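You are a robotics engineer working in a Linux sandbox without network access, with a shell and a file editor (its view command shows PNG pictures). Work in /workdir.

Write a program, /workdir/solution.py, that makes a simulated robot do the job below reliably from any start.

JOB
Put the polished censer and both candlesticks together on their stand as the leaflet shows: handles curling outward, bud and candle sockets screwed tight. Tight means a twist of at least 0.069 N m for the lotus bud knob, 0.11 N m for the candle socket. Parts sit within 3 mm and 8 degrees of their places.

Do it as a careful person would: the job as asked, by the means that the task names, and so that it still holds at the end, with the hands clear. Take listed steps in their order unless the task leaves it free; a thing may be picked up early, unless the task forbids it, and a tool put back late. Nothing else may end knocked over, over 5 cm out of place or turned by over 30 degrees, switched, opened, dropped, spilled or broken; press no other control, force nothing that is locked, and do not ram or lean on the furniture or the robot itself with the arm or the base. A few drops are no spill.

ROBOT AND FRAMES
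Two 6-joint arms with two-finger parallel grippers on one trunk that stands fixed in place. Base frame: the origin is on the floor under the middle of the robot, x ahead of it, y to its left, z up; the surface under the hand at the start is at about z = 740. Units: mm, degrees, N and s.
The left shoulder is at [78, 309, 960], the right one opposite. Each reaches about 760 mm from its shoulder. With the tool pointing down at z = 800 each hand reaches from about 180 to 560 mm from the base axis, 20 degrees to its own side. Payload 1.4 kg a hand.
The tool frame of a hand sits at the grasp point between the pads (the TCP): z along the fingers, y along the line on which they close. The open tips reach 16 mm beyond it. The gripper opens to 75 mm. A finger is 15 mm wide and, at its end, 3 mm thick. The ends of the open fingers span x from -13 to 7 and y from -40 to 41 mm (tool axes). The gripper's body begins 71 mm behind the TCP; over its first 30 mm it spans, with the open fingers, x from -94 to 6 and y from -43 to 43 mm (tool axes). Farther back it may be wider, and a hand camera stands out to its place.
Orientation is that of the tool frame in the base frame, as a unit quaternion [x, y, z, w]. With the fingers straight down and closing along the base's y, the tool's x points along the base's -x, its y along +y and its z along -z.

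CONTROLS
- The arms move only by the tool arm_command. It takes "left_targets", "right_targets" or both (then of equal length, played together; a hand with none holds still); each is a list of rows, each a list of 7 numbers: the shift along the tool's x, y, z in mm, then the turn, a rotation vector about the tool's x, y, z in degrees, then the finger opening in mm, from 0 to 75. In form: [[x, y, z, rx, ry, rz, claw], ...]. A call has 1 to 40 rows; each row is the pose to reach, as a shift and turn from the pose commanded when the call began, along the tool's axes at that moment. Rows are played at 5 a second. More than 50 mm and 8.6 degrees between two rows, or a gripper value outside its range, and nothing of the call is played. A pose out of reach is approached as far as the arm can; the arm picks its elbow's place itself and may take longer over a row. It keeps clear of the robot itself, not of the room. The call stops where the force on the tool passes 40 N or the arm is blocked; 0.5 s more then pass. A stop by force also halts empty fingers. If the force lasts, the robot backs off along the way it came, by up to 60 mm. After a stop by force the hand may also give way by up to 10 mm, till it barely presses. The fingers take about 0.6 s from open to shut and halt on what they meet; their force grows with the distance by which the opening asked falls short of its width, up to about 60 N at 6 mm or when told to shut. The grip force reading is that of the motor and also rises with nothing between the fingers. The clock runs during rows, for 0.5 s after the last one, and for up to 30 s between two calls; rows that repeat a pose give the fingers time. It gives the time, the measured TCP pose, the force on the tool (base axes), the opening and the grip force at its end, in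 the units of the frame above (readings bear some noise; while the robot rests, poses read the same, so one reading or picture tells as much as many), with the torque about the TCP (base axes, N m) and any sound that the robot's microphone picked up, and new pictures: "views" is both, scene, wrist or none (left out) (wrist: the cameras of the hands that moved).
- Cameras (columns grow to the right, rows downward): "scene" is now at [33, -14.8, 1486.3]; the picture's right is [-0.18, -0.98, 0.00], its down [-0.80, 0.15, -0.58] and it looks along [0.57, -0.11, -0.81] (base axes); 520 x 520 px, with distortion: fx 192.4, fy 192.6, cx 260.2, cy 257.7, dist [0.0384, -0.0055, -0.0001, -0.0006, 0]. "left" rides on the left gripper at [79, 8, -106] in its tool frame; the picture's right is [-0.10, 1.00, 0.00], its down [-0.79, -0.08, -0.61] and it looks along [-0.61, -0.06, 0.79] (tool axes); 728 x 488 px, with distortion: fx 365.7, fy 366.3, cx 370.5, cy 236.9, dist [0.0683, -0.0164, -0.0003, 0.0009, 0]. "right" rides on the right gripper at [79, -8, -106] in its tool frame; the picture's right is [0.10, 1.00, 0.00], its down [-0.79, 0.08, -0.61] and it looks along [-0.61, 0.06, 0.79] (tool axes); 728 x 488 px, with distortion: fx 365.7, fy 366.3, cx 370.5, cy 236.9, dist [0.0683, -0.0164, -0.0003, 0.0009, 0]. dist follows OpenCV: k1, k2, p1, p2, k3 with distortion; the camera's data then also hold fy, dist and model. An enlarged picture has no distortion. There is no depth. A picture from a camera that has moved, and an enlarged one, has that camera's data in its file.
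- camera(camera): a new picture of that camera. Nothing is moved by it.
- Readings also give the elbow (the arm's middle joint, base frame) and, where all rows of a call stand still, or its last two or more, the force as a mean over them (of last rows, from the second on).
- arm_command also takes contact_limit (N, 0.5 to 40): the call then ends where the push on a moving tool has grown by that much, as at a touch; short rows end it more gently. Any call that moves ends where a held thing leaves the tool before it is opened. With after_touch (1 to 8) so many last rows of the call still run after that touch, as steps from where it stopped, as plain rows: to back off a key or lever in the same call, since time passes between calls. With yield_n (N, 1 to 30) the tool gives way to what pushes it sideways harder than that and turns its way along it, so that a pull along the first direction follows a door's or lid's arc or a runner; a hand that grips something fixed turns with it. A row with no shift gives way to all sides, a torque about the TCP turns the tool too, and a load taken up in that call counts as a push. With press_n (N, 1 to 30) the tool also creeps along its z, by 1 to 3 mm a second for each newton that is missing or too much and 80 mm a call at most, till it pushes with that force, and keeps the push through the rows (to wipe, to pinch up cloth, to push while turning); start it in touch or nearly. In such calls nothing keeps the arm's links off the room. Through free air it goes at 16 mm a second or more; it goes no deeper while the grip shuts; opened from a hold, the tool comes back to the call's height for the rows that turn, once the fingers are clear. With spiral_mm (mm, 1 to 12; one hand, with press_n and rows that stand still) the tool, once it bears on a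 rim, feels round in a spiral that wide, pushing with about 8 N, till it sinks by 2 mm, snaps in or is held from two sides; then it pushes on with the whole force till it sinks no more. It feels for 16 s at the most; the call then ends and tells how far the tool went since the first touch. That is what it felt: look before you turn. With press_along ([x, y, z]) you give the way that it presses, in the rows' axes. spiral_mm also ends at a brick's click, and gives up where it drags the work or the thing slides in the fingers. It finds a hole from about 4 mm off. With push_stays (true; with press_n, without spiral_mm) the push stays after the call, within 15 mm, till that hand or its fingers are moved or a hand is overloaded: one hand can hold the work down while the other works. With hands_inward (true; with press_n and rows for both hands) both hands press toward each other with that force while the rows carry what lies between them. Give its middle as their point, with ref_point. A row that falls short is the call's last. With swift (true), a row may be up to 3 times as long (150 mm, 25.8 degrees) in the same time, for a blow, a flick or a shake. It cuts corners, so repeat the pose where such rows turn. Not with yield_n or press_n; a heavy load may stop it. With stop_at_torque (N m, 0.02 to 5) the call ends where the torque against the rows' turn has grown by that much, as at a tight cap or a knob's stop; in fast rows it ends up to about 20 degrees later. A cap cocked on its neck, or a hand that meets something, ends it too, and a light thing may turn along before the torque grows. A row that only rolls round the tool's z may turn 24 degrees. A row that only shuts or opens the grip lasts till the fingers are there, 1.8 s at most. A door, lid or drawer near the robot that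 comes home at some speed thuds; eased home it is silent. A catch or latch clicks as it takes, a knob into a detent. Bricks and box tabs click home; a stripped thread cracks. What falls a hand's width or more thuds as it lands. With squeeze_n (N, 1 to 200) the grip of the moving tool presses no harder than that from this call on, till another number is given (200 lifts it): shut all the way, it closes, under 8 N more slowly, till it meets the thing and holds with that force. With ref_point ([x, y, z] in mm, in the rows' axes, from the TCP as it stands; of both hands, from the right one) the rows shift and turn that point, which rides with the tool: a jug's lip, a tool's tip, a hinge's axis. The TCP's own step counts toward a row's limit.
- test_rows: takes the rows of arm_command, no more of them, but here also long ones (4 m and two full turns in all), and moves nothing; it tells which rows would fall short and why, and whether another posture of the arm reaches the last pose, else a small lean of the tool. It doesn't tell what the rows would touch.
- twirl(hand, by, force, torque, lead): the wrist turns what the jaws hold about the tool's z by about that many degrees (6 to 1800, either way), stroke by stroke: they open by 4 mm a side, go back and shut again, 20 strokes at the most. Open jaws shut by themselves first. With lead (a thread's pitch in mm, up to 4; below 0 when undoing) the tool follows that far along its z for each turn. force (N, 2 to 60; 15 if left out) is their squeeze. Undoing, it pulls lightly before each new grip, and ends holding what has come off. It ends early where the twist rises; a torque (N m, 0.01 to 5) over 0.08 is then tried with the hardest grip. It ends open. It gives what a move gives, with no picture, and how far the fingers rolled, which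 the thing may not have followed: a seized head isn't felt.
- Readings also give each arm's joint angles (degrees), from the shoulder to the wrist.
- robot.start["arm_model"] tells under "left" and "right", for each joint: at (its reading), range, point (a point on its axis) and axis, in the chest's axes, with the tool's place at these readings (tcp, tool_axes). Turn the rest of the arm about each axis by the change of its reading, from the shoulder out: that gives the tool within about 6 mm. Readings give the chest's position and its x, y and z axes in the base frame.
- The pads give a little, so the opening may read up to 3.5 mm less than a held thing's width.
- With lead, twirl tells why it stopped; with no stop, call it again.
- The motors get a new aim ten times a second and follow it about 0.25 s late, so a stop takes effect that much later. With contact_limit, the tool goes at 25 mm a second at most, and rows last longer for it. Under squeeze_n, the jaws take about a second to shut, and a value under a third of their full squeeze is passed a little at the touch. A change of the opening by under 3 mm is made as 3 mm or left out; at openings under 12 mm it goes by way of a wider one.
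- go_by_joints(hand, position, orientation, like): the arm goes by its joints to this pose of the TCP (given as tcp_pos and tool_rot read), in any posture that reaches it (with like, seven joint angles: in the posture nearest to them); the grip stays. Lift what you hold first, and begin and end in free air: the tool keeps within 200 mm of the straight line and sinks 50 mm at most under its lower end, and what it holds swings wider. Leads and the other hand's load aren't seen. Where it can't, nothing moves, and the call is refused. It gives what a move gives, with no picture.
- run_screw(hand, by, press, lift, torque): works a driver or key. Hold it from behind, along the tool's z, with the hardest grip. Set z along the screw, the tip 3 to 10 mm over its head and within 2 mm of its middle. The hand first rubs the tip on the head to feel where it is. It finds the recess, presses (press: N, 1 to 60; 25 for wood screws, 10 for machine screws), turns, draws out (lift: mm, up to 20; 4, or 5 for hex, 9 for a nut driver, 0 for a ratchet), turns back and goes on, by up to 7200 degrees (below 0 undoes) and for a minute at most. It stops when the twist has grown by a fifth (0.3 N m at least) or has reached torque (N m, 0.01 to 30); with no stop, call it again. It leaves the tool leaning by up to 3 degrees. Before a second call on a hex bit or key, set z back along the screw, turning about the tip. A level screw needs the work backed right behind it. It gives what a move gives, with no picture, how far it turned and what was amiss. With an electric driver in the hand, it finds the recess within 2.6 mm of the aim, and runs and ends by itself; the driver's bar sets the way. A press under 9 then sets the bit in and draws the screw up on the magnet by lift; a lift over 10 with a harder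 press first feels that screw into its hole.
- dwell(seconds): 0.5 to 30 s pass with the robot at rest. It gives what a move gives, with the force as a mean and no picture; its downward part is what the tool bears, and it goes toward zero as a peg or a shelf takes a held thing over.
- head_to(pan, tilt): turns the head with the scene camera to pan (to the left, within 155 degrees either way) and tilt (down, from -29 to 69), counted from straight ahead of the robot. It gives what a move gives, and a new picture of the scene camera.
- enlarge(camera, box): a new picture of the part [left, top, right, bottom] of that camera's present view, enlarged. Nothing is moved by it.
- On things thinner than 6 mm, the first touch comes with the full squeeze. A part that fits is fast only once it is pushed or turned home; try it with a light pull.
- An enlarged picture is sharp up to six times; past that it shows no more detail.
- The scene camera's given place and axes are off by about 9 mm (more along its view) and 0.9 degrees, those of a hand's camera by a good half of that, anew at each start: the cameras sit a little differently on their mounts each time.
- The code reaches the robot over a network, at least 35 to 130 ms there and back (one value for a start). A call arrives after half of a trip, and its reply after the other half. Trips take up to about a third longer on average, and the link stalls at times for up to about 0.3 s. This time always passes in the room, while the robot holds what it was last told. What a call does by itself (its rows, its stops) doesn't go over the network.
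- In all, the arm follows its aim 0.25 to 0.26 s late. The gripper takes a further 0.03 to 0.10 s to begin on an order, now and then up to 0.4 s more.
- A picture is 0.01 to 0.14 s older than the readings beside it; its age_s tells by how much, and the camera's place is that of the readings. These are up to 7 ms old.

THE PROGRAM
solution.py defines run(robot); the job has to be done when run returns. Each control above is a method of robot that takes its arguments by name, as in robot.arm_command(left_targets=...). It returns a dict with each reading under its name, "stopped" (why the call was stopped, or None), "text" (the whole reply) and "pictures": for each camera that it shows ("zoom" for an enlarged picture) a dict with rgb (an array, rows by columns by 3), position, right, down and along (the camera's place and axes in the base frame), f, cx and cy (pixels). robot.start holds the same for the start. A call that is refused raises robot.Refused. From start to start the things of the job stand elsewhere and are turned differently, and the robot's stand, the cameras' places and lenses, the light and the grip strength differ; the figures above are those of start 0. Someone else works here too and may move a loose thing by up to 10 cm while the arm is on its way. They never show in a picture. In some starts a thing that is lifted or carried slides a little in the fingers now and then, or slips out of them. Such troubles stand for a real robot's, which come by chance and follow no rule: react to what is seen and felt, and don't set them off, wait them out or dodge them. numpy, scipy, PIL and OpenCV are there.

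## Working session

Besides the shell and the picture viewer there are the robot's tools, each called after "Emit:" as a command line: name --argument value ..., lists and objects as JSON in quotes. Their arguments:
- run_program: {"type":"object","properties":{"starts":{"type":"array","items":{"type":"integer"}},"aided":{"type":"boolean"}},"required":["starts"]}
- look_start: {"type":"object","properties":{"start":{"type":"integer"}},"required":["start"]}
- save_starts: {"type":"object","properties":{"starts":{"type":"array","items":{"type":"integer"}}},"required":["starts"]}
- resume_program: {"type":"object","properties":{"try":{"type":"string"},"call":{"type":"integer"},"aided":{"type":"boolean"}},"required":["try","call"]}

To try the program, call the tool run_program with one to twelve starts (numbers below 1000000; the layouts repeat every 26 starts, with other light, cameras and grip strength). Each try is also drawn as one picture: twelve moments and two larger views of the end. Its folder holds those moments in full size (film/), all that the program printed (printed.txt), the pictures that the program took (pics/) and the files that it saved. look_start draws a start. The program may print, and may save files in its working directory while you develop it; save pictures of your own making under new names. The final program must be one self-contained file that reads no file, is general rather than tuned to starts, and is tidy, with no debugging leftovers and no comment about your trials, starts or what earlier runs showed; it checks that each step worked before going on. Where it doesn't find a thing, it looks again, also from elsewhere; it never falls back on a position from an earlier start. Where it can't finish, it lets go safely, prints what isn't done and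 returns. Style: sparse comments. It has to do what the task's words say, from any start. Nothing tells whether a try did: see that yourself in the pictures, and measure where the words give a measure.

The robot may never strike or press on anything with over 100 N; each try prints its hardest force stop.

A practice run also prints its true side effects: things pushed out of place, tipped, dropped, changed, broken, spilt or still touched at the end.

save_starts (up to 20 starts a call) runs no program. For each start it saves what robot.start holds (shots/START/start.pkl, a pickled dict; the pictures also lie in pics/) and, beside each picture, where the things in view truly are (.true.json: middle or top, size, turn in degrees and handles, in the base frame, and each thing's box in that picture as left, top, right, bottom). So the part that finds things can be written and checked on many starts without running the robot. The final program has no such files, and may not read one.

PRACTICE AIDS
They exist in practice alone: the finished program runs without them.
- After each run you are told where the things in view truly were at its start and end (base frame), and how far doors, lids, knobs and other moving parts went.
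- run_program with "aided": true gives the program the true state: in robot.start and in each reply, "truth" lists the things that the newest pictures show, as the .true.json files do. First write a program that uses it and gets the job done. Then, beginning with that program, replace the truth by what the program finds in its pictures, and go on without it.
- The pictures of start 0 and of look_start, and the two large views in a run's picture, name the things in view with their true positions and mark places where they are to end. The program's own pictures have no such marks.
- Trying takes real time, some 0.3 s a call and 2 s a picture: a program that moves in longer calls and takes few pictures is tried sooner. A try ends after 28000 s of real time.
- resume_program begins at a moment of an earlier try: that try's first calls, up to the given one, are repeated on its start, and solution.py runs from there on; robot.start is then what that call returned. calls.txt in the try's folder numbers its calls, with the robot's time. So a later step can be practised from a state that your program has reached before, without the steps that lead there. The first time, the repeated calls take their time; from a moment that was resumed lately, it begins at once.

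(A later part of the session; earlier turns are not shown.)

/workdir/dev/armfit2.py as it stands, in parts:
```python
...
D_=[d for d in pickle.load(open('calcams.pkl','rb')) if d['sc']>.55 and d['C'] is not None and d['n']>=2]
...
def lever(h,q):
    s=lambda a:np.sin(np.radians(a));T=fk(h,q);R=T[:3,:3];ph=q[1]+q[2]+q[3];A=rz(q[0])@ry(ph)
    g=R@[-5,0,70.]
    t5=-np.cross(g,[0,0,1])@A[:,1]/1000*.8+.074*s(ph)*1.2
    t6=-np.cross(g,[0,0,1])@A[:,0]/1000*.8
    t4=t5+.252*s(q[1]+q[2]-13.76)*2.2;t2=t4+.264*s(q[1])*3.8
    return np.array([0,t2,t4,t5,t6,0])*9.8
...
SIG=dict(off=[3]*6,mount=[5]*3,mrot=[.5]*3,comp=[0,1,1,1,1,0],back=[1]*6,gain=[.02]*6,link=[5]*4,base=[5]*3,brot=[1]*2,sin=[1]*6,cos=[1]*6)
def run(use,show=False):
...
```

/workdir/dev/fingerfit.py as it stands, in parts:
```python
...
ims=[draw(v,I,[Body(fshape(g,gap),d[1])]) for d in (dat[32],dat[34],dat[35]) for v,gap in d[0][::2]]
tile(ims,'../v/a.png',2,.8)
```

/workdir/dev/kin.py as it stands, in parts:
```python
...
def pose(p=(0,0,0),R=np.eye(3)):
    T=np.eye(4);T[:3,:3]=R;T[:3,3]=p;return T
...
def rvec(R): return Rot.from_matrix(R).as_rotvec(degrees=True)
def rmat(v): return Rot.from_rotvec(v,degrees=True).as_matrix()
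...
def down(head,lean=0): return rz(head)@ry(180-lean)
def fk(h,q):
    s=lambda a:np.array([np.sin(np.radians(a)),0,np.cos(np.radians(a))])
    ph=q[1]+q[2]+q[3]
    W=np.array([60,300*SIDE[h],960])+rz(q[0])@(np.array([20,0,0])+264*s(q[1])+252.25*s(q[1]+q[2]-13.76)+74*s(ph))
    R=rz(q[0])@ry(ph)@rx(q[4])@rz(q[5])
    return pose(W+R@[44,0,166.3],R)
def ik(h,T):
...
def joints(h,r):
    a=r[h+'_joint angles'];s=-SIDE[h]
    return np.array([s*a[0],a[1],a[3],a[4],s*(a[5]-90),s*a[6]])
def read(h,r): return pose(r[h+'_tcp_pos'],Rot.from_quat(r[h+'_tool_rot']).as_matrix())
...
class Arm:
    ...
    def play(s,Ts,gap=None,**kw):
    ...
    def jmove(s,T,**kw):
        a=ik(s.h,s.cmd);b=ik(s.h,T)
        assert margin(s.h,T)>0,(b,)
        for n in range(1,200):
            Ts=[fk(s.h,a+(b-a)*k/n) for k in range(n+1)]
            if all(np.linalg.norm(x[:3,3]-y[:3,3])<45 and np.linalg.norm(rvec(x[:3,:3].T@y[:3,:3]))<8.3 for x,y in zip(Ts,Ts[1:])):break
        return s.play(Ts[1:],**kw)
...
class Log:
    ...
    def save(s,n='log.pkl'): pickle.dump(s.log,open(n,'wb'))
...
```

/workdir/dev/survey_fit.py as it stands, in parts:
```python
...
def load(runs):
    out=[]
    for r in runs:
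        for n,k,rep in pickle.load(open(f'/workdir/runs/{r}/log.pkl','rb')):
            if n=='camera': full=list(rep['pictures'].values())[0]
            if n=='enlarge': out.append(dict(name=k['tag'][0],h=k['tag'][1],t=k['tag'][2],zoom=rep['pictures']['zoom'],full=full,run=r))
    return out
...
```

```bash
cd /workdir/dev; cat > chk.py <<'E'
from armfit2 import *
for key in keys:
    dd=[d for d in D_ if (d['run'],d['h'])==key];h=key[1]
    e=np.array([d['tcp'][:3,3]-fk(h,d['q'])[:3,3] for d in dd]);m=np.array([np.r_[(inv(d['tcp'])@d['read'])[:3,3],rvec((inv(d['tcp']@CAM(h))@d['read'])[:3,:3])] for d in dd])
    print(key,e.mean(0),e.std(0),m.mean(0),m.std(0))
run(base+['base'],True)
for u in['comp','back','gain','link','brot','sin','cos']: run(base+['base',u],u in('comp',))
E
time OPENBLAS_NUM_THREADS=1 python3 chk.py
```

```text
[((3, 'left'), 28), ((3, 'right'), 21), ((9, 'left'), 28), ((9, 'right'), 28), ((10, 'left'), 24), ((10, 'right'), 28), ((14, 'left'), 15), ((14, 'right'), 23)]
sd [0.88 0.74 0.7  0.14 0.17 0.07]
(3, 'left') [ 0.06 -0.03  0.05] [0.23 0.24 0.25] [  79.74    7.85 -105.75   -0.27    0.13   -0.11] [0.25 0.29 0.17 0.07 0.04 0.05]
(3, 'right') [ 0.04 -0.06 -0.01] [0.26 0.2  0.28] [  79.56   -8.04 -105.92   -0.28    0.      0.07] [0.37 0.21 0.18 0.06 0.04 0.05]
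(9, 'left') [0.05 0.02 0.03] [0.21 0.21 0.25] [  79.42    7.87 -105.7    -0.27    0.01   -0.03] [0.28 0.31 0.13 0.04 0.05 0.05]
(9, 'right') [-0.   -0.04  0.07] [0.18 0.23 0.27] [  79.72   -7.49 -105.87   -0.26   -0.11    0.16] [0.33 0.28 0.16 0.05 0.05 0.04]
(10, 'left') [-0.12 -0.01 -0.03] [0.25 0.23 0.2 ] [  79.27    7.83 -105.71   -0.32    0.06   -0.1 ] [0.22 0.3  0.16 0.05 0.04 0.04]
(10, 'right') [ 0.07 -0.03  0.01] [0.21 0.25 0.25] [  79.49   -7.58 -105.92   -0.28   -0.1     0.07] [0.38 0.24 0.12 0.06 0.04 0.05]
(14, 'left') [ 0.05 -0.01 -0.04] [0.27 0.18 0.23] [  79.61    7.98 -105.68   -0.26    0.02   -0.04] [0.37 0.28 0.14 0.05 0.05 0.07]
(14, 'right') [-0.02 -0.01  0.03] [0.18 0.25 0.23] [  79.95   -7.86 -105.83   -0.25   -0.1     0.13] [0.27 0.46 0.2  0.06 0.05 0.04]
(3, 'left') {'off': array([-1.15,  0.23, -0.18,  1.69, -3.6 , -1.38]), 'mount': array([ 4.9 ,  6.31, -5.  ]), 'mrot': array([-0.51,  0.05, -0.1 ]), 'base': array([ 7.8 , -2.49, -4.62])}
(3, 'right') {'off': array([ 0.24,  0.6 , -0.01,  1.24,  1.38,  0.88]), 'mount': array([10.77, -3.34, -9.28]), 'mrot': array([-0.06,  0.22,  0.07]), 'base': array([ 6.7 ,  0.07, -0.06])}
(9, 'left') {'off': array([ 0.72, -0.12, -0.39,  3.65,  1.36,  0.86]), 'mount': array([ 1.81,  7.95, -8.58]), 'mrot': array([-0.15, -0.68, -0.43]), 'base': array([ 12.46,  -0.84, -12.25])}
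(9, 'right') {'off': array([ 0.4 , -0.18,  0.39,  0.33,  1.26,  0.09]), 'mount': array([-5.16, -4.45, -6.36]), 'mrot': array([-0.82, -0.61, -0.21]), 'base': array([ 4.41,  0.83, -6.14])}
(10, 'left') {'off': array([-0.03,  0.19, -0.15, -0.67,  0.65, -2.55]), 'mount': array([ 0.1 ,  1.43, -7.49]), 'mrot': array([-0.73,  0.23,  0.09]), 'base': array([-2.74,  4.15, -5.84])}
(10, 'right') {'off': array([ 0.66, -0.4 ,  0.27,  2.8 ,  0.86, -2.45]), 'mount': array([-3.22,  1.3 , -2.64]), 'mrot': array([-0.02,  0.2 ,  0.15]), 'base': array([12.32,  0.55, -6.78])}
(14, 'left') {'off': array([-1.39,  0.31, -0.27, -6.74, -2.19, -1.02]), 'mount': array([-1.03, -1.09,  2.02]), 'mrot': array([0.1 , 0.52, 0.32]), 'base': array([-28.78,   5.18,  -0.11])}
(14, 'right') {'off': array([ 0.16,  0.17, -0.53,  3.72,  0.46, -1.82]), 'mount': array([-4.2 ,  8.23, -8.27]), 'mrot': array([-0.65, -0.27, -0.16]), 'base': array([13.2 ,  1.37, -8.51])}
['off', 'mount', 'mrot', 'base'] chi 2939 med [0.83 1.08 1.21 0.26 0.32 0.21]
(3, 'left') {'off': array([-1.07, -1.08,  1.83,  1.67, -3.51, -1.3 ]), 'mount': array([ 4.9 ,  4.42, -1.79]), 'mrot': array([-0.52,  0.11, -0.06]), 'base': array([ 9.14, -2.79, -3.13]), 'comp': array([ 0.  ,  0.07, -0.28,  0.97,  0.19,  0.  ])}
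(3, 'right') {'off': array([ 0.35, -0.68,  1.03,  1.26,  1.36,  0.99]), 'mount': array([10.56, -3.84, -7.26]), 'mrot': array([-0.06,  0.19,  0.06]), 'base': array([ 9.12,  0.18, -0.15]), 'comp': array([-0.  ,  0.05, -0.07,  0.64,  0.47,  0.  ])}
(9, 'left') {'off': array([ 0.71, -1.8 ,  0.64,  3.51,  1.32,  0.83]), 'mount': array([ 2.02,  5.9 , -6.47]), 'mrot': array([-0.22, -0.76, -0.47]), 'base': array([ 14.13,  -1.17, -10.99]), 'comp': array([-0.  ,  0.11, -0.08,  0.71,  0.07,  0.  ])}
(9, 'right') {'off': array([ 0.46, -0.97,  0.29, -0.2 ,  1.35,  0.16]), 'mount': array([-5.48, -4.54, -5.26]), 'mrot': array([-0.7 , -0.54, -0.18]), 'base': array([ 4.6 ,  1.  , -3.63]), 'comp': array([ 0.  ,  0.05,  0.14,  0.27, -0.01,  0.  ])}
(10, 'left') {'off': array([-0.02, -0.25, -0.62, -0.89,  0.64, -2.54]), 'mount': array([ 0.22, -0.12, -5.59]), 'mrot': array([-0.77,  0.2 ,  0.07]), 'base': array([-2.42,  3.94, -2.92]), 'comp': array([0.  , 0.03, 0.14, 0.22, 0.62, 0.  ])}
(10, 'right') {'off': array([ 0.66, -0.66, -1.46,  2.45,  0.87, -2.46]), 'mount': array([-3.28,  1.15, -2.1 ]), 'mrot': array([-0.02,  0.22,  0.17]), 'base': array([12.8 ,  0.67, -5.11]), 'comp': array([-0.  ,  0.02,  0.4 , -0.21,  0.03,  0.  ])}
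(14, 'left') {'off': array([-1.27,  0.01, -3.5 , -6.87, -2.09, -0.89]), 'mount': array([-0.79, -2.02,  3.01]), 'mrot': array([0.02, 0.57, 0.34]), 'base': array([-28.36,   4.15,   1.91]), 'comp': array([-0.  ,  0.02,  0.67, -0.66,  0.64,  0.  ])}
(14, 'right') {'off': array([ 0.19,  0.37,  0.46,  3.42,  0.39, -1.8 ]), 'mount': array([-4.  ,  4.97, -4.83]), 'mrot': array([-0.81, -0.33, -0.2 ]), 'base': array([13.2 ,  0.75, -2.95]), 'comp': array([-0.  , -0.01, -0.17,  0.89,  1.17,  0.  ])}
['off', 'mount', 'mrot', 'base', 'comp'] chi 2669 med [0.71 1.15 1.15 0.24 0.28 0.22]
['off', 'mount', 'mrot', 'base', 'back'] chi 2641 med [0.75 0.93 1.17 0.25 0.34 0.17]
['off', 'mount', 'mrot', 'base', 'gain'] chi 2574 med [0.72 1.11 1.17 0.24 0.25 0.18]
['off', 'mount', 'mrot', 'base', 'link'] chi 2682 med [0.68 1.08 1.15 0.26 0.29 0.21]
['off', 'mount', 'mrot', 'base', 'brot'] chi 2383 med [0.74 1.26 0.85 0.21 0.25 0.23]
['off', 'mount', 'mrot', 'base', 'sin'] chi 2609 med [0.68 1.03 1.22 0.24 0.25 0.18]
['off', 'mount', 'mrot', 'base', 'cos'] chi 2610 med [0.69 1.01 1.2  0.25 0.3  0.18]
real	1m36.520s
user	1m35.025s
sys	0m0.118s
```

```bash
cd /workdir/dev; cat > armfit3.py <<'E'
from armfit2 import *
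for d in D_: d['q']=ik(d['h'],d['read']@inv(CAM(d['h'])@pose([.6,-.15*SIDE[d['h']],.2],rmat([-.27,0,0]))))
def RX(a,i,j):
    a=np.radians(a);R=np.zeros((len(a),3,3));R[:]=np.eye(3);R[:,i,i]=R[:,j,j]=np.cos(a);R[:,j,i]=np.sin(a);R[:,i,j]=-np.sin(a);return R
def FK(h,q,L=np.zeros(4),tw=np.zeros(5)):
    n=len(q);Z=lambda a:RX(a,0,1);Y=lambda a:RX(a,2,0);X=lambda a:RX(a,1,2)
    R=Z(q[:,0]);p=R@[20+L[0],0,0];R=R@rx(tw[0])@Y(q[:,1]);p=p+R@[0,0,264+L[1]];R=R@rx(tw[1])@rz(tw[2])@Y(q[:,2]);p=p+R@(ry(-13.76)@[0,0,252.25+L[2]]);R=R@rx(tw[3])@Y(q[:,3]);p=p+R@[0,0,74+L[3]]
    R=R@rz(tw[4])@X(q[:,4])@Z(q[:,5]);return p+R@[44,0,166.3],R
SIG.update(rtcp=[3]*6,trot=[3]*3,wrot=[3]*3,tw=[1]*5,frac=[1],tool=[5]*3,roff=[3]*3)
def run(use,show=False):
    sig=np.concatenate([SIG[u] for u in use]);RR=[];chi=0
    for key in keys:
        dd=[d for d in D_ if (d['run'],d['h'])==key];h=key[1]
        q,lv,sg,W,Tt=(np.array([d[k] for d in dd]) for k in('q','lv','sg','W','T'))
        def un(x):
            o={u:np.zeros(len(SIG[u])) for u in SIG};i=0
            for u in use: n=len(SIG[u]);o[u]=(x*sig)[i:i+n];i+=n
            return o
        def res(x,raw=False):
            p=un(x);dq=p['off']+p['comp']*(lv-lv.mean(0))+p['back']*sg+p['gain']*(q-[0,30,90,60,0,0])
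            P,R=FK(h,q+dq,p['link'],p['tw']);R=FK(h,q+dq+p['rtcp']+np.r_[0,0,0,p['roff']],p['link'],p['tw'])[1]
            B=rmat(np.r_[p['brot'],0]);P=P@B.T+[60,300*SIDE[h],960]+p['base'];R=rmat(p['wrot'])@B@R@rmat(p['trot'])
            M=CAM(h)@pose(p['mount'],rmat(p['mrot']));P=P+R@M[:3,3];R=R@M[:3,:3]
            e=np.c_[P-Tt[:,:3,3],Rot.from_matrix(R@Tt[:,:3,:3].transpose(0,2,1)).as_rotvec()]
            if raw: return np.c_[e[:,:3]+200*(R[:,:,2]-Tt[:,:3,2]),np.degrees(e[:,3:])]
            return np.r_[np.einsum('nij,nj->ni',W,e).ravel(),x]
        s=least_squares(res,np.zeros(len(sig)),loss='soft_l1');RR.append(res(s.x,True));chi+=2*s.cost
        if show: print(key,*[f"{u} {un(s.x)[u].round(3 if u=='gain' else 1)}" for u in use])
    R=np.concatenate(RR);print(use[2:],'chi',round(chi),'med',1.48*np.median(abs(R),0))
if __name__=='__main__':
    b=['mount','mrot']
    for u in[['off'],['off','base'],['off','rtcp'],['off','roff'],['off','trot'],['off','wrot'],['off','wrot','base'],['off','rtcp','base'],['off','base','brot'],['off','base','tw'],['off','base','brot','tw'],['off','base','brot','comp'],['off','base','brot','back'],['off','base','brot','gain'],['off','base','brot','link'],['off','base','brot','comp','back','tw'],['off','base','brot','comp','back','tw','link','gain','rtcp']]: run(b+u)
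    run(b+['off','base','brot','comp','back'],True)
E
time OPENBLAS_NUM_THREADS=1 python3 armfit3.py
```

```text
[((3, 'left'), 28), ((3, 'right'), 21), ((9, 'left'), 28), ((9, 'right'), 28), ((10, 'left'), 24), ((10, 'right'), 28), ((14, 'left'), 15), ((14, 'right'), 23)]
sd [0.88 0.74 0.7  0.14 0.17 0.07]
['off'] chi 5809 med [1.76 3.15 1.69 0.33 0.36 0.21]
['off', 'base'] chi 2944 med [0.88 1.22 1.39 0.26 0.31 0.21]
['off', 'rtcp'] chi 4931 med [1.34 2.81 1.62 0.27 0.29 0.21]
['off', 'roff'] chi 4988 med [1.34 2.86 1.59 0.27 0.3  0.22]
['off', 'trot'] chi 5799 med [1.76 3.15 1.69 0.33 0.34 0.21]
['off', 'wrot'] chi 5337 med [1.57 2.73 1.75 0.27 0.29 0.21]
['off', 'wrot', 'base'] chi 2440 med [0.78 1.21 1.26 0.24 0.23 0.22]
['off', 'rtcp', 'base'] chi 2646 med [0.72 1.07 1.25 0.26 0.28 0.21]
['off', 'base', 'brot'] chi 2323 med [0.73 1.13 0.85 0.19 0.24 0.22]
['off', 'base', 'tw'] chi 2764 med [0.83 1.09 1.35 0.22 0.31 0.19]
['off', 'base', 'brot', 'tw'] chi 2204 med [0.75 1.18 0.88 0.2  0.22 0.19]
['off', 'base', 'brot', 'comp'] chi 2129 med [0.64 1.14 0.84 0.19 0.23 0.21]
['off', 'base', 'brot', 'back'] chi 1889 med [0.74 1.   0.74 0.19 0.26 0.17]
['off', 'base', 'brot', 'gain'] chi 2025 med [0.65 1.07 0.77 0.19 0.24 0.16]
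['off', 'base', 'brot', 'link'] chi 2168 med [0.67 1.1  0.79 0.18 0.23 0.22]
['off', 'base', 'brot', 'comp', 'back', 'tw'] chi 1592 med [0.59 0.82 0.6  0.17 0.21 0.14]
['off', 'base', 'brot', 'comp', 'back', 'tw', 'link', 'gain', 'rtcp'] chi 1414 med [0.51 0.71 0.53 0.18 0.2  0.12]
(3, 'left') mount [ 5.2  4.7 -0.6] mrot [-0.4  0.1 -0.1] off [-1.1  0.   0.1  1.7 -3.4 -1.2] base [ 7.6 -2.2 -2.6] brot [ 0.  -0.3] comp [ 0.   0.1 -0.3  0.8 -0.3  0. ] back [-0.1 -0.1 -0.   0.  -0.1 -0.1]
(3, 'right') mount [11.1 -3.  -7.9] mrot [-0.1  0.1 -0. ] off [0.3 0.9 0.4 1.2 1.  0.9] base [ 7.7 -0.3 -0. ] brot [-0.3 -0.8] comp [ 0.   0.   0.1  0.6  0.4 -0. ] back [-0.1 -0.1 -0.  -0.1 -0.1  0. ]
(9, 'left') mount [ 3.1  6.5 -6.8] mrot [-0.2 -0.7 -0.5] off [ 0.8 -0.  -0.1  3.5  2.   1. ] base [ 11.6  -1.1 -11. ] brot [ 0.6 -0.6] comp [-0.   0.1 -0.1  0.5  0.  -0. ] back [-0.1 -0.1  0.  -0.  -0.1 -0.2]
(9, 'right') mount [-5.2 -5.  -0.4] mrot [-0.3 -0.5 -0.2] off [ 0.4  1.1  0.3 -0.1  1.  -0.1] base [ 0.4  0.2 -0.7] brot [-0.1 -1.4] comp [-0.   0.   0.1  0.7  0.7 -0. ] back [-0.  -0.   0.  -0.  -0.1 -0.1]
(10, 'left') mount [ 1.2  0.2 -4.6] mrot [-0.6  0.2  0. ] off [ 0.1  0.6 -0.3 -0.6  1.  -2.3] base [-4.7  3.9 -4.3] brot [ 0.2 -0.6] comp [-0.   0.   0.1  0.2  0.4  0. ] back [ 0.  -0.   0.  -0.  -0.1 -0.1]
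(10, 'right') mount [-2.6 -0.2  1.6] mrot [-0.   0.2  0.2] off [ 0.6  0.4  0.1  2.8  0.6 -2.6] base [10.5 -0.  -3.8] brot [ 0.  -0.8] comp [-0.   0.   0.3  0.2  1.2  0. ] back [-0.1 -0.2 -0.1 -0.1 -0.1 -0.1]
(14, 'left') mount [ 0.2 -3.   4.9] mrot [-0.   0.5  0.3] off [-1.1 -0.2 -0.6 -6.4 -1.6 -0.7] base [-29.9   3.5   1.3] brot [0.7 0.3] comp [-0.   0.   0.5 -0.6 -0.  -0. ] back [-0.1  0.  -0.  -0.1 -0.2 -0. ]
(14, 'right') mount [-3.6  5.  -3.4] mrot [-0.8 -0.3 -0.2] off [ 0.1  0.4 -0.5  3.9  0.2 -2. ] base [14.1  1.5 -3.8] brot [-0.  -0.4] comp [-0.   0.  -0.1  0.8  0.9  0. ] back [ 0.  -0.1  0.  -0.1 -0.1 -0.1]
['off', 'base', 'brot', 'comp', 'back'] chi 1676 med [0.62 0.94 0.56 0.17 0.21 0.17]
real	0m26.299s
user	0m25.791s
sys	0m0.093s
```

```bash
cd /workdir/dev; cat > chk.py <<'E'
from armfit2 import *
A=pickle.load(open('calcams.pkl','rb'))
for key in keys:
    dd=[d for d in A if (d['run'],d['h'])==key];h=key[1]
    e=np.array([d['q']-d['qc'] for d in dd]);dq=np.array([d['q']-d['qprev'] for d in dd]);lv=np.array([lever(h,d['q']) for d in dd]);s=''
    for j in range(6):
        ok=abs(dq[:,j])>3;X=np.c_[np.sign(dq[ok,j]),np.ones(ok.sum()),lv[ok,j]-lv[ok,j].mean()];c=np.linalg.lstsq(X,e[ok,j],rcond=None)[0]
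        s+=f' | {c[0]:.2f} {c[1]:+.2f} {c[2]:+.2f} ({np.std(e[ok,j]-X@c):.2f})'
    print(key[0],h[0],s)
E
OPENBLAS_NUM_THREADS=1 python3 chk.py; cat ../runs/009_start2/printed.txt | head -60
```

```text
[((3, 'left'), 28), ((3, 'right'), 21), ((9, 'left'), 28), ((9, 'right'), 28), ((10, 'left'), 24), ((10, 'right'), 28), ((14, 'left'), 15), ((14, 'right'), 23)]
sd [0.88 0.74 0.7  0.14 0.17 0.07]
3 l  | -0.15 -0.02 +0.00 (0.18) | -1.17 +0.08 +0.01 (0.36) | -0.83 +0.10 -0.31 (0.63) | -0.39 +0.04 +0.16 (0.38) | -0.47 +0.08 +0.78 (0.14) | -0.55 -0.04 +0.00 (0.16)
3 r  | -0.09 +0.03 +0.00 (0.20) | -1.20 +0.11 +0.00 (0.27) | -0.63 +0.09 -0.17 (0.45) | -0.39 -0.09 +0.56 (0.27) | -0.54 -0.05 +0.08 (0.13) | -0.51 -0.03 +0.00 (0.10)
9 l  | -0.11 -0.04 +0.00 (0.24) | -1.26 +0.10 +0.06 (0.23) | -0.79 +0.24 -0.22 (0.41) | -0.50 -0.10 +0.09 (0.27) | -0.51 -0.02 +0.68 (0.11) | -0.72 +0.04 +0.00 (0.19)
9 r  | -0.03 +0.01 +0.00 (0.24) | -1.24 +0.15 +0.00 (0.32) | -0.96 +0.13 -0.59 (0.40) | -0.66 -0.06 +0.13 (0.27) | -0.54 -0.05 +0.52 (0.12) | -0.64 +0.03 +0.00 (0.17)
10 l  | 0.00 -0.08 +0.00 (0.18) | -1.25 +0.12 +0.08 (0.23) | -0.72 -0.04 +0.07 (0.28) | -0.46 +0.10 +0.01 (0.23) | -0.68 +0.07 +0.87 (0.13) | -0.61 -0.05 +0.00 (0.13)
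10 r  | -0.15 +0.06 +0.00 (0.25) | -1.24 +0.07 +0.00 (0.28) | -0.82 +0.04 -0.30 (0.38) | -0.62 +0.05 +0.13 (0.20) | -0.61 +0.03 +0.49 (0.12) | -0.58 +0.03 +0.00 (0.23)
14 l  | -0.08 -0.12 +0.00 (0.21) | -1.24 -0.05 +0.05 (0.28) | -0.64 +0.17 -0.14 (0.72) | -0.50 -0.05 +1.06 (0.31) | -0.52 -0.06 +0.28 (0.11) | -0.58 +0.07 +0.00 (0.16)
14 r  | -0.07 +0.01 +0.00 (0.26) | -1.41 +0.10 +0.09 (0.40) | -0.70 +0.15 +0.70 (0.65) | -0.55 -0.05 -0.40 (0.47) | -0.67 +0.04 +0.62 (0.14) | -0.52 +0.05 +0.00 (0.19)
time: 7.2
left_tcp_pos: [463.8, 161.7, 773.5]
left_tool_rot: [0.087, 0.986, -0.013, 0.14]
left_force: [-0.2, -0.3, 6.7]
left_torque: [0.01, 0.08, 0.0]
left_finger_gap: 0.0
left_grasp_force: 43.0
left_joint angles: [18.9, 41.2, 0.0, 96.9, 25.9, 92.3, 8.5]
left_elbow: [242.9, 237.0, 1159.0]
right_tcp_pos: [278.0, -439.5, 958.1]
right_tool_rot: [0.006, 1.0, -0.001, -0.011]
right_force: [0.2, 0.5, -0.6]
right_torque: [-0.03, 0.02, 0.0]
right_finger_gap: 74.9
right_grasp_force: 0.1
right_joint angles: [-27.8, 6.7, 0.0, 102.7, 71.7, 90.6, -27.0]
right_elbow: [105.1, -324.0, 1222.0]
left joints allow a turn about the tool's z of: [130.0, -110.0]
chest position: [-0.2, 0.0, 960.0]
chest axes: [[1.0, 0.0, 0.0001], [0.0, 1.0, 0.0], [-0.0001, 0.0, 1.0]]
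head pan, tilt: [-1.7, 48.6]
[477.1 157.9 779.2] [-5.6, 2.1, 1.5]
[484.7 156.4 780.2] [-8.0, 1.8, 2.5]
[491.6 154.9 781.1] [-8.1, 2.5, 2.5]
[506.9 152.2 781.1] [-8.6, 2.1, 1.3]
[524.3 149.4 780.8] [-8.6, 2.4, 1.0]
[537.5 148.2 782.1] [-10.9, 3.0, 0.8]
[549.6 145.1 783.1] [-10.0, 2.5, 1.3]
[561.9 143.2 783.7] [-11.1, 2.5, 1.3]
[574.  140.  782.6] [-11.8, 3.4, 0.6]
[588.4 137.9 783.1] [-11.0, 3.4, 1.3]
```

```bash
cd /workdir; cat > solution.py <<'E'
import sys; sys.path.insert(0,'/workdir/dev')
from kin import *
def run(robot):
    robot=Log(robot);h='right';A=Arm(robot,h)
    T=pose([480,-60,900],down(20,12));A.jmove(T);q0=ik(h,T)
    def go(q,tag,n=1,**k):
        robot.tag=(tag,q.copy());A.play([fk(h,q)]*n,**k)
    go(q0,'rest');go(q0,'rest');go(q0,'rest')
    n0=int(os.getcwd().split('start')[-1])
    if n0==3:
        for s in list(range(1,25))+list(range(23,-25,-1)): go(q0+.1*s,'all')
    if n0==9:
        for j in(0,1,2,3):
            A.play([fk(h,q0-3*np.eye(6)[j])]*2);go(q0,'rest')
            for s in range(1,12): go(q0+.08*s*np.eye(6)[j],j)
    if n0==10:
        rng=np.random.default_rng(0);band=np.array([.3,1.25,.8,.5,.55,.6])
        for k in range(24):
            q=q0+rng.normal(0,.5,6);m=k%3
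            amp=[[1.6,-1.4,1.2,-1.1,1,-.9,.8,-.7,.5,-.3,0],np.repeat([1.6,-1.4,1.2,-1.1,1,-.9,.8,-.6,.3,0],2),np.repeat([1.8,-1.5,1.25,-1.1,1,-.9,.8,-.6,0],3)][m]
            robot.tag=('dither',q,m);A.play([fk(h,q+a*band) for a in amp])
    if n0==14:
        for k in range(12):
            v=[1,3,10,30][k%4]
            A.play([fk(h,q0-np.array([1,3,3,2,2,2])*(1 if k%8<4 else -1))]*2)
            robot.tag=('ramp',q0,v);A.play([fk(h,q0-np.array([1,3,3,2,2,2])*(1 if k%8<4 else -1)*(1-(i+1)/v)) for i in range(v)])
            go(q0,'rest');go(q0,'rest',10)
    robot.save()
E
```

```text
(no output)
```

Emit:
run_program --starts '[3,9,10,14]' --aided true

```text
start 3: the program ran to its end; ended at 59 s after 76 calls; force stops 0; side effects: none; picture: runs/017_start3/film.png
truly, at the start (base frame, mm): altar stand middle [561.0, -100.0, 752.0], turned 74.0 degrees; censer plinth middle [345.0, 109.0, 751.0], turned 115.0 degrees; censer bowl middle [659.0, -369.0, 774.0], turned 176.0 degrees; censer lid middle [368.0, -63.0, 758.0], turned -82.0 degrees; censer handle middle [491.0, 291.0, 779.0], turned 10.0 degrees; candlestick foot middle [566.0, 393.0, 794.0], turned 125.0 degrees; candlestick stem middle [369.0, 343.0, 767.0], turned -165.0 degrees; wax dish middle [666.0, 244.0, 746.0], turned 3.0 degrees; censer handle middle [501.0, 236.0, 779.0], turned 10.0 degrees; candlestick foot middle [614.0, -498.0, 794.0], turned -105.0 degrees; candlestick stem middle [335.0, -199.0, 767.0], turned -158.0 degrees; wax dish middle [440.0, -352.0, 746.0], turned -78.0 degrees; lotus bud knob middle [431.0, -134.0, 750.0], turned -27.0 degrees; candle socket middle [485.0, 155.0, 751.0], turned 1.0 degrees; candle socket middle [428.0, -272.0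, 751.0], turned 171.0 degrees; handle block middle [487.0, 262.0, 751.0], turned -80.0 degrees
truly, at the end (base frame, mm): altar stand middle [561.0, -100.0, 752.0], turned 74.0 degrees; censer plinth middle [345.0, 109.0, 751.0], turned 115.0 degrees; censer lid middle [368.0, -63.0, 758.0], turned -82.0 degrees; censer handle middle [491.0, 291.0, 779.0], turned 10.0 degrees; candlestick foot middle [566.0, 393.0, 794.0], turned 125.0 degrees; candlestick stem middle [369.0, 343.0, 767.0], turned -165.0 degrees; wax dish middle [666.0, 244.0, 746.0], turned 3.0 degrees; censer handle middle [501.0, 236.0, 779.0], turned 10.0 degrees; candlestick stem middle [335.0, -199.0, 767.0], turned -158.0 degrees; lotus bud knob middle [431.0, -134.0, 750.0], turned -27.0 degrees; candle socket middle [485.0, 155.0, 751.0], turned 1.0 degrees; candle socket middle [428.0, -272.0, 751.0], turned 171.0 degrees; handle block middle [487.0, 262.0, 751.0], turned -80.0 degrees; censer leaflet middle [855.0, 47.0, 873.0], turned -96.0 degrees

start 9: the program ran to its end; ended at 49 s after 56 calls; force stops 0; side effects: none; picture: runs/017_start9/film.png
truly, at the start (base frame, mm): altar stand middle [406.0, 67.0, 752.0], turned -80.0 degrees; censer plinth middle [584.0, 146.0, 751.0], turned 170.0 degrees; censer bowl middle [325.0, -369.0, 774.0], turned 82.0 degrees; censer lid middle [417.0, -223.0, 758.0], turned -113.0 degrees; censer handle middle [549.0, 364.0, 779.0], turned -1.0 degrees; candlestick foot middle [309.0, 387.0, 794.0], turned -98.0 degrees; candlestick stem middle [408.0, 423.0, 767.0], turned 60.0 degrees; wax dish middle [407.0, 345.0, 746.0], turned -121.0 degrees; censer handle middle [548.0, 308.0, 779.0], turned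 -1.0 degrees; candlestick foot middle [508.0, -301.0, 794.0], turned -130.0 degrees; candlestick stem middle [681.0, -209.0, 767.0], turned -177.0 degrees; wax dish middle [585.0, -142.0, 746.0], turned -176.0 degrees; lotus bud knob middle [570.0, 63.0, 750.0], turned 43.0 degrees; candle socket middle [288.0, 170.0, 751.0], turned 17.0 degrees; candle socket middle [273.0, -95.0, 751.0], turned -135.0 degrees; handle block middle [539.0, 337.0, 751.0], turned -91.0 degrees
truly, at the end (base frame, mm): altar stand middle [406.0, 67.0, 752.0], turned -80.0 degrees; censer plinth middle [584.0, 146.0, 751.0], turned 170.0 degrees; censer lid middle [417.0, -223.0, 758.0], turned -113.0 degrees; censer handle middle [549.0, 364.0, 779.0], turned -1.0 degrees; candlestick foot middle [309.0, 387.0, 794.0], turned -98.0 degrees; candlestick stem middle [408.0, 423.0, 767.0], turned 60.0 degrees; wax dish middle [407.0, 345.0, 746.0], turned -121.0 degrees; censer handle middle [548.0, 308.0, 779.0], turned -1.0 degrees; candlestick stem middle [681.0, -209.0, 767.0], turned -177.0 degrees; wax dish middle [585.0, -142.0, 746.0], turned -176.0 degrees; lotus bud knob middle [570.0, 63.0, 750.0], turned 43.0 degrees; candle socket middle [288.0, 170.0, 751.0], turned 17.0 degrees; candle socket middle [273.0, -95.0, 751.0], turned -135.0 degrees; censer leaflet middle [765.0, 134.0, 873.0], turned -87.0 degrees; handle block middle [539.0, 337.0, 751.0], turned -91.0 degrees

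start 10: the program crashed; ended at 12 s after 7 calls; force stops 0; side effects: none; picture: runs/017_start10/film.png
truly, at the start (base frame, mm): altar stand middle [412.0, -43.0, 752.0], turned -88.0 degrees; censer plinth middle [266.0, -29.0, 751.0], turned 4.0 degrees; censer bowl middle [291.0, -340.0, 774.0], turned -79.0 degrees; censer lid middle [577.0, -97.0, 758.0], turned 29.0 degrees; censer handle middle [502.0, 264.0, 779.0], turned -18.0 degrees; candlestick foot middle [561.0, 114.0, 794.0], turned 40.0 degrees; candlestick stem middle [369.0, 254.0, 767.0], turned 152.0 degrees; wax dish middle [271.0, 273.0, 746.0], turned -92.0 degrees; censer handle middle [485.0, 210.0, 779.0], turned -18.0 degrees; candlestick foot middle [524.0, -387.0, 794.0], turned -113.0 degrees; candlestick stem middle [293.0, -208.0, 767.0], turned 33.0 degrees; wax dish middle [558.0, -196.0, 746.0], turned -11.0 degrees; lotus bud knob middle [307.0, -152.0, 750.0], turned -97.0 degrees; candle socket middle [234.0, 72.0, 751.0], turned 151.0 degrees; candle socket middle [246.0, -161.0, 751.0], turned -9.0 degrees; handle block middle [484.0, 240.0, 751.0], turned -108.0 degrees
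truly, at the end (base frame, mm): altar stand middle [412.0, -43.0, 752.0], turned -88.0 degrees; censer plinth middle [266.0, -29.0, 751.0], turned 4.0 degrees; censer bowl middle [291.0, -340.0, 774.0], turned -79.0 degrees; censer lid middle [577.0, -97.0, 758.0], turned 29.0 degrees; censer handle middle [502.0, 264.0, 779.0], turned -18.0 degrees; candlestick foot middle [561.0, 114.0, 794.0], turned 40.0 degrees; candlestick stem middle [369.0, 254.0, 767.0], turned 152.0 degrees; wax dish middle [271.0, 273.0, 746.0], turned -92.0 degrees; censer handle middle [485.0, 210.0, 779.0], turned -18.0 degrees; candlestick foot middle [524.0, -387.0, 794.0], turned -113.0 degrees; candlestick stem middle [293.0, -208.0, 767.0], turned 33.0 degrees; wax dish middle [558.0, -196.0, 746.0], turned -11.0 degrees; lotus bud knob middle [307.0, -152.0, 750.0], turned -97.0 degrees; candle socket middle [234.0, 72.0, 751.0], turned 151.0 degrees; candle socket middle [246.0, -161.0, 751.0], turned -9.0 degrees; censer leaflet middle [751.0, -136.0, 873.0], turned -85.0 degrees
Traceback (most recent call last):
  File "solution.py", line 21, in run
    robot.tag=('dither',q,m);A.play([fk(h,q+a*band) for a in amp])
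                             ~~~~~~^^^^^^^^^^^^^^^^^^^^^^^^^^^^^^^
  File "/workdir/dev/kin.py", line 53, in play
    s.r=s.robot.arm_command(**{s.h+'_targets':rows},**kw)
        ~~~~~~~~~~~~~~~~~~~^^^^^^^^^^^^^^^^^^^^^^^^^^^^^^
  File "/workdir/dev/kin.py", line 78, in f
    r=getattr(s._r,n)(**k);s.log.append((n,dict(k,tag=s.tag),r));return r
Refused: row 4 steps farther than a row can; nothing moved

start 14: the program ran to its end; ended at 89 s after 52 calls; force stops 0; side effects: none; picture: runs/017_start14/film.png
truly, at the start (base frame, mm): altar stand middle [435.0, 0.0, 752.0], turned -90.0 degrees; censer plinth middle [315.0, 187.0, 751.0], turned -118.0 degrees; censer bowl middle [319.0, -317.0, 774.0], turned 103.0 degrees; censer lid middle [309.0, -20.0, 758.0], turned 90.0 degrees; censer handle middle [476.0, 372.0, 779.0], turned 3.0 degrees; candlestick foot middle [568.0, 75.0, 794.0], turned -42.0 degrees; candlestick stem middle [343.0, 403.0, 767.0], turned -77.0 degrees; wax dish middle [583.0, 345.0, 746.0], turned -66.0 degrees; censer handle middle [479.0, 316.0, 779.0], turned 3.0 degrees; candlestick foot middle [492.0, -247.0, 794.0], turned -56.0 degrees; candlestick stem middle [534.0, -65.0, 767.0], turned -85.0 degrees; wax dish middle [569.0, -147.0, 746.0], turned -91.0 degrees; lotus bud knob middle [426.0, -342.0, 750.0], turned -39.0 degrees; candle socket middle [393.0, 245.0, 751.0], turned 142.0 degrees; candle socket middle [688.0, -282.0, 751.0], turned -168.0 degrees; handle block middle [468.0, 344.0, 751.0], turned -87.0 degrees
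truly, at the end (base frame, mm): altar stand middle [435.0, 0.0, 752.0], turned -90.0 degrees; censer plinth middle [315.0, 187.0, 751.0], turned -118.0 degrees; censer bowl middle [319.0, -317.0, 774.0], turned 103.0 degrees; censer lid middle [309.0, -20.0, 758.0], turned 90.0 degrees; censer handle middle [476.0, 372.0, 779.0], turned 3.0 degrees; candlestick foot middle [568.0, 75.0, 794.0], turned -42.0 degrees; candlestick stem middle [343.0, 403.0, 767.0], turned -77.0 degrees; wax dish middle [583.0, 345.0, 746.0], turned -66.0 degrees; censer handle middle [479.0, 316.0, 779.0], turned 3.0 degrees; candlestick foot middle [492.0, -247.0, 794.0], turned -56.0 degrees; candlestick stem middle [534.0, -65.0, 767.0], turned -85.0 degrees; wax dish middle [569.0, -147.0, 746.0], turned -91.0 degrees; candle socket middle [393.0, 245.0, 751.0], turned 142.0 degrees; candle socket middle [688.0, -282.0, 751.0], turned -168.0 degrees; handle block middle [468.0, 344.0, 751.0], turned -87.0 degrees; censer leaflet middle [786.0, 58.0, 873.0], turned -95.0 degrees
```

```bash
cd /workdir/dev; cat > chk.py <<'E'
from kin import *
h='right'
for s in(3,9,14):
    log=pickle.load(open(f'../runs/017_start{s}/log.pkl','rb'));print(s);q0=None
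    for i,(n,k,r) in enumerate(log[1:]):
        if k['tag'] is None: continue
        if q0 is None: q0=k['tag'][1];print(r[h+'_tool_rot'],r[h+'_tcp_pos'],r[h+'_joint angles'])
        if s==3 and i%2 and i>5: continue
        if s==9 and k['tag'][0] in(0,1,2,3):
            j=k['tag'][0];print(j,round((ik(h,read(h,r))-q0)[j],2),end=', ');continue
        if s==14 and i>28: break
        print(k['tag'][0],len(k[h+'_targets']),round((k['tag'][1]-q0)[0],1),ik(h,read(h,r))-q0,(read(h,r)-fk(h,q0))[:3,3].round(1),r[h+'_force'])
E
OPENBLAS_NUM_THREADS=1 python3 chk.py
```

```text
3
[-0.17, 0.98, 0.024, 0.098] [475.7, -59.9, 907.6] [29.5, 50.3, 0.0, 48.2, 69.9, 91.2, 9.7]
rest 1 0.0 [-0.04 -0.67 -0.51  1.5  -0.79  0.36] [-4.3  0.1  7.6] [-8.1, -4.4, -1.7]
rest 1 0.0 [-0.03 -0.81 -0.26  1.28 -0.76  0.26] [-4.2  0.1  7.6] [-7.8, -4.7, -2.7]
rest 1 0.0 [-0.03 -0.81 -0.26  1.28 -0.76  0.26] [-4.2  0.1  7.6] [-8.8, -4.2, -1.8]
all 1 0.1 [-0.03 -0.8  -0.31  0.85 -0.71  0.36] [-2.4  1.   7.8] [-2.7, -1.3, -0.4]
all 1 0.2 [ 0.11 -0.61 -0.64  1.11 -0.36  0.46] [-2.5  1.2  7.7] [-2.4, -1.6, 1.1]
all 1 0.3 [ 0.17 -0.66 -0.41  0.97 -0.25  0.4 ] [-2.8  1.2  7.1] [-0.9, -1.3, -0.2]
all 1 0.5 [ 0.21 -0.45  0.19  0.77 -0.22  0.44] [-4.4  0.6  2.7] [-5.2, -3.4, -0.5]
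all 1 0.7 [ 0.4  -0.52  0.41  0.71  0.01  0.38] [-5.3  1.1  2.3] [-5.1, -3.8, -0.1]
all 1 0.9 [ 0.63 -0.41  0.43  0.81  0.34  0.59] [-6.4  1.8  1.3] [-3.4, -2.8, 1.2]
all 1 1.1 [ 0.9  -0.05  0.61  0.97  0.6   0.62] [-8.7  2.2 -2.4] [-0.9, -1.7, 1.6]
all 1 1.3 [1.09 0.05 0.7  1.05 0.67 0.95] [-10.2   3.2  -3.6] [-2.8, -3.4, 0.5]
all 1 1.5 [1.22 0.28 1.16 1.43 0.9  0.97] [-13.6   1.7  -7.4] [-6.6, -5.0, -1.0]
all 1 1.7 [1.32 0.97 0.87 2.13 0.88 1.24] [-16.4   1.3 -11.5] [-0.3, -1.1, 1.4]
all 1 1.9 [1.71 1.06 0.78 2.2  1.39 1.48] [-17.4   2.9 -11.8] [-1.0, -1.4, 1.6]
all 1 2.1 [1.74 1.37 1.06 2.48 1.43 1.53] [-19.8   1.6 -15.4] [1.5, 0.2, 2.2]
all 1 2.3 [2.03 1.3  1.79 2.29 1.66 1.84] [-22.6   2.2 -17.9] [-4.1, -3.1, 0.3]
all 1 2.3 [2.1  1.41 1.64 2.48 1.74 2.02] [-23.1   2.4 -18.1] [-7.0, -4.7, -0.3]
all 1 2.1 [2.02 1.41 1.7  2.53 1.69 1.95] [-23.2   1.7 -18.3] [-4.8, -3.7, -0.8]
all 1 1.9 [1.89 1.41 1.65 2.43 1.62 1.93] [-22.2   1.3 -18.1] [-2.1, -1.7, 0.0]
all 1 1.7 [1.78 1.51 0.69 2.56 1.65 2.02] [-18.9   2.2 -14.9] [-4.0, -2.2, 0.7]
all 1 1.5 [1.7  1.4  0.69 2.51 1.58 1.95] [-18.4   2.  -14.1] [-8.7, -4.1, -2.2]
all 1 1.3 [1.64 1.42 0.65 2.1  1.73 1.73] [-16.2   2.  -14.1] [-0.3, 1.1, 1.1]
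all 1 1.1 [1.43 1.42 0.07 2.11 1.55 1.63] [-13.6   2.1 -11.7] [-0.5, 0.1, -0.8]
all 1 0.9 [ 1.15  1.47 -0.04  1.72  1.3   1.24] [-10.9   1.5 -11.6] [3.3, 2.6, 1.3]
all 1 0.7 [1.   1.34 0.16 1.45 1.11 1.2 ] [-10.1   1.1 -11.5] [-0.7, 1.0, 0.1]
all 1 0.5 [ 0.87  1.36 -0.06  1.02  1.06  0.82] [ -7.2   1.4 -10.7] [2.2, 1.7, -0.8]
all 1 0.3 [0.71 1.16 0.22 0.52 0.93 0.54] [ -5.6   1.  -10.4] [4.0, 2.9, 0.6]
all 1 0.1 [0.29 1.21 0.11 0.41 0.46 0.51] [ -3.8  -0.4 -10.3] [3.7, 3.2, 0.1]
all 1 -0.1 [0.14 1.23 0.07 0.13 0.28 0.25] [ -2.2  -0.6 -10.3] [2.2, 1.3, -2.1]
all 1 -0.3 [-0.01  1.19 -0.53  0.14  0.23  0.07] [ 0.5 -0.5 -7.3] [3.6, 3.3, 0.5]
all 1 -0.5 [-0.3   1.18 -0.57 -0.    0.01 -0.08] [ 2.1 -1.8 -7. ] [1.9, 1.8, -1.0]
all 1 -0.7 [-0.55  0.78 -0.09 -0.74 -0.18 -0.32] [ 4.4 -2.5 -5.8] [0.0, 0.0, -2.3]
all 1 -0.9 [-0.64  0.75 -0.13 -0.74 -0.43 -0.51] [ 4.7 -2.6 -5.4] [3.5, 2.4, -0.7]
all 1 -1.1 [-0.85  0.88 -1.51 -0.57 -0.73 -0.85] [ 9.2 -1.4 -0.2] [3.4, 2.8, -1.4]
all 1 -1.3 [-1.02  0.87 -1.55 -0.63 -0.71 -0.79] [10.3 -2.5  0.1] [-0.2, 0.7, -3.3]
all 1 -1.5 [-1.21  0.79 -1.57 -0.64 -1.1  -1.17] [10.8 -3.1  0.9] [2.3, 2.3, -0.9]
all 1 -1.7 [-1.44  0.83 -3.1  -0.51 -1.19 -1.31] [16.3 -2.3  7.6] [3.9, 1.9, -1.1]
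all 1 -1.9 [-1.57 -0.02 -2.51 -1.35 -1.25 -1.59] [18.7 -2.3 12.2] [9.5, 5.0, 0.9]
all 1 -2.1 [-1.87 -0.43 -2.33 -1.84 -1.7  -1.82] [20.9 -2.8 15. ] [-1.5, 0.3, -2.3]
all 1 -2.3 [-2.01 -0.15 -3.15 -1.45 -1.8  -1.86] [22.4 -3.1 16.5] [7.4, 4.3, 0.4]
9
[-0.181, 0.978, 0.021, 0.098] [471.7, -61.0, 905.8] [29.8, 49.0, 0.0, 50.8, 68.7, 91.5, 8.8]
rest 1 0.0 [ 0.26 -2.    2.28  0.14 -0.54 -0.65] [-8.3 -1.   5.8] [-8.3, -5.8, -1.6]
rest 1 0.0 [ 0.25 -1.97  2.2   0.19 -0.54 -0.66] [-8.2 -1.   5.9] [-10.0, -4.4, -2.2]
rest 1 0.0 [ 0.25 -1.93  2.14  0.21 -0.54 -0.66] [-8.1 -1.   5.9] [-7.9, -4.2, -1.0]
rest 2 0.0 [-3.02 -1.87  1.76  0.17 -0.38 -0.45] [  6.5 -24.4   7.1] [-9.3, -5.5, -2.2]
rest 1 0.0 [-0.03 -1.44  1.06  0.3  -0.24 -0.39] [-3.6 -1.9  6.8] [-9.6, -4.4, -1.7]
0 0.1, 0 0.17, 0 0.24, 0 0.31, 0 0.33, 0 0.33, 0 0.35, 0 0.36, 0 0.35, 0 0.46, 0 0.62, 0 0.29, rest 1 0.0 [ 0.28 -1.05  0.58 -0.12 -0.27 -0.33] [-2.1  2.1  5.9] [-5.2, -3.1, -1.8]
1 -0.87, 1 -0.84, 1 -0.85, 1 -0.8, 1 -0.65, 1 -0.43, 1 -0.39, 1 -0.63, 1 -0.45, 1 -0.48, 1 -0.2, 1 -0.18, rest 1 0.0 [ 0.15 -0.17 -0.97  0.4  -0.34 -0.23] [0.9 2.9 5.7] [0.9, 0.6, 1.1]
2 -0.69, 2 -0.76, 2 -0.66, 2 0.39, 2 0.39, 2 0.2, 2 0.57, 2 0.54, 2 0.48, 2 0.54, 2 0.54, 2 0.39, rest 1 0.0 [ 0.15 -0.23  0.23 -0.71 -0.23 -0.24] [1.1 2.7 0.9] [-5.5, -2.8, -2.0]
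3 -0.09, 3 -0.29, 3 -0.28, 3 -0.3, 3 -0.12, 3 -0.12, 3 -0.13, 3 -0.11, 3 0.88, 3 0.98, 3 0.99, 14
[-0.168, 0.98, 0.027, 0.104] [476.7, -59.2, 905.3] [29.6, 49.5, 0.0, 50.2, 68.0, 91.2, 9.9]
rest 1 0.0 [-0.07 -1.52  1.56 -0.49 -0.87  0.56] [-3.3  0.8  5.3] [-9.3, -5.7, -2.3]
rest 1 0.0 [ 0.01 -1.25  0.83 -0.48 -0.71  0.48] [-1.2  2.2  6.4] [-10.5, -5.3, -3.2]
rest 1 0.0 [ 0.01 -1.25  0.83 -0.48 -0.71  0.48] [-1.2  2.2  6.4] [-9.6, -4.9, -2.7]
rest 2 0.0 [-0.67 -1.75 -2.98 -1.1  -1.18 -1.45] [16.6  5.4 28.9] [-0.5, 0.3, -1.7]
ramp 1 0.0 [-0.3  -1.18 -0.69 -0.85 -0.88 -0.91] [ 6.7  3.  13. ] [-1.0, -0.4, 1.6]
rest 1 0.0 [-0.29 -1.17 -0.59 -0.55 -0.72 -0.44] [ 5.3  2.2 12.4] [-2.4, -2.4, 0.4]
rest 10 0.0 [-0.29 -1.02 -0.8  -0.39 -0.75 -0.43] [ 5.2  2.3 12.1] [-3.6, -1.5, 1.4]
rest 2 0.0 [-0.76 -1.75 -1.99 -1.99 -1.25 -1.54] [17.1  4.9 24.5] [8.9, 6.2, 2.8]
ramp 3 0.0 [-0.41 -1.21 -0.93 -0.69 -0.83 -0.69] [ 7.4  2.3 14.4] [-1.3, -0.6, 2.1]
rest 1 0.0 [-0.34 -1.36 -0.6  -0.68 -0.62 -0.5 ] [ 6.3  1.9 14. ] [-2.2, -1.8, 0.5]
rest 10 0.0 [-0.33 -1.25 -0.71 -0.57 -0.65 -0.49] [ 6.1  2.  13.6] [-1.5, -2.4, 1.8]
rest 2 0.0 [-0.68 -1.66 -1.98 -1.43 -1.06 -1.34] [14.8  4.  23.4] [-0.1, -0.2, -2.5]
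ramp 10 0.0 [-0.33 -1.29  0.13 -0.94 -0.83 -0.69] [ 4.5  1.5 10.1] [0.0, -1.1, 1.1]
rest 1 0.0 [-0.33 -1.29  0.2  -0.65 -0.82 -0.58] [3.2 0.8 9.7] [-2.4, -2.6, 0.5]
rest 10 0.0 [-0.29 -1.07 -0.15 -0.37 -0.74 -0.54] [3.1 0.9 9.5] [-3.2, -3.0, 0.0]
rest 2 0.0 [-0.86 -1.63 -2.63 -1.15 -1.37 -1.5 ] [16.2  3.8 26.2] [-2.3, -0.7, -3.1]
ramp 30 0.0 [-0.31 -1.09 -0.21 -0.17 -0.77 -0.43] [2.6 0.6 9.9] [-6.4, -4.9, -1.1]
rest 1 0.0 [-0.29 -1.05 -0.29 -0.1  -0.65 -0.41] [2.6 0.5 9.9] [-3.6, -2.3, 0.2]
rest 10 0.0 [-0.26 -1.05 -0.24 -0.14 -0.65 -0.39] [2.5 0.7 9.7] [-3.2, -2.3, 0.7]
rest 2 0.0 [0.82 2.33 2.23 1.59 1.15 1.61] [-18.6  -5.3 -27.9] [-0.2, 0.4, 0.8]
ramp 1 0.0 [0.27 1.65 1.86 0.46 0.88 0.66] [-10.1  -5.5 -21.3] [0.0, 1.1, -2.8]
rest 1 0.0 [0.24 1.71 1.14 0.6  0.8  0.49] [ -8.   -4.5 -18.7] [-0.5, 1.0, -2.7]
rest 10 0.0 [0.21 1.58 1.26 0.35 0.77 0.45] [ -7.3  -4.3 -18.2] [1.2, 2.0, -1.9]
rest 2 0.0 [0.6  2.07 2.64 1.37 1.28 1.49] [-17.8  -7.5 -27.6] [1.5, -0.8, 1.6]
ramp 3 0.0 [0.21 1.45 1.09 0.51 0.71 0.56] [ -7.2  -4.  -16.4] [1.1, 1.6, -1.8]
rest 1 0.0 [0.2  1.55 0.85 0.64 0.7  0.44] [ -6.9  -4.  -16.2] [2.4, 2.1, -1.7]
rest 10 0.0 [0.22 1.45 0.91 0.57 0.74 0.46] [ -6.8  -3.8 -15.7] [2.5, 1.6, -2.2]
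rest 2 0.0 [0.61 2.03 3.46 1.14 1.44 1.52] [-19.8  -9.1 -30.7] [1.3, 0.3, 0.8]
```

```bash
cd /workdir/dev; cat > chk.py <<'E'
from kin import *
import matplotlib;matplotlib.use('Agg');import matplotlib.pyplot as plt
h='right';fig,ax=plt.subplots(3,6,figsize=(18,10))
for a,s in zip(ax,(3,9,14)):
    log=[e for e in pickle.load(open(f'../runs/017_start{s}/log.pkl','rb'))[1:] if e[1]['tag']];q0=log[0][1]['tag'][1]
    Q=np.array([joints(h,r)-q0 for n,k,r in log]);C=np.array([k['tag'][1]-q0 for n,k,r in log])
    for j in range(6): a[j].plot(Q[:,j],'.-');a[j].plot(C[:,j]);a[j].grid()
plt.tight_layout();plt.savefig('../v/a.png',dpi=85)
E
OPENBLAS_NUM_THREADS=1 python3 chk.py
```

```text
Traceback (most recent call last):
  File "/workdir/dev/chk.py", line 2, in <module>
    import matplotlib;matplotlib.use('Agg');import matplotlib.pyplot as plt
    ^^^^^^^^^^^^^^^^^
ModuleNotFoundError: No module named 'matplotlib'
```

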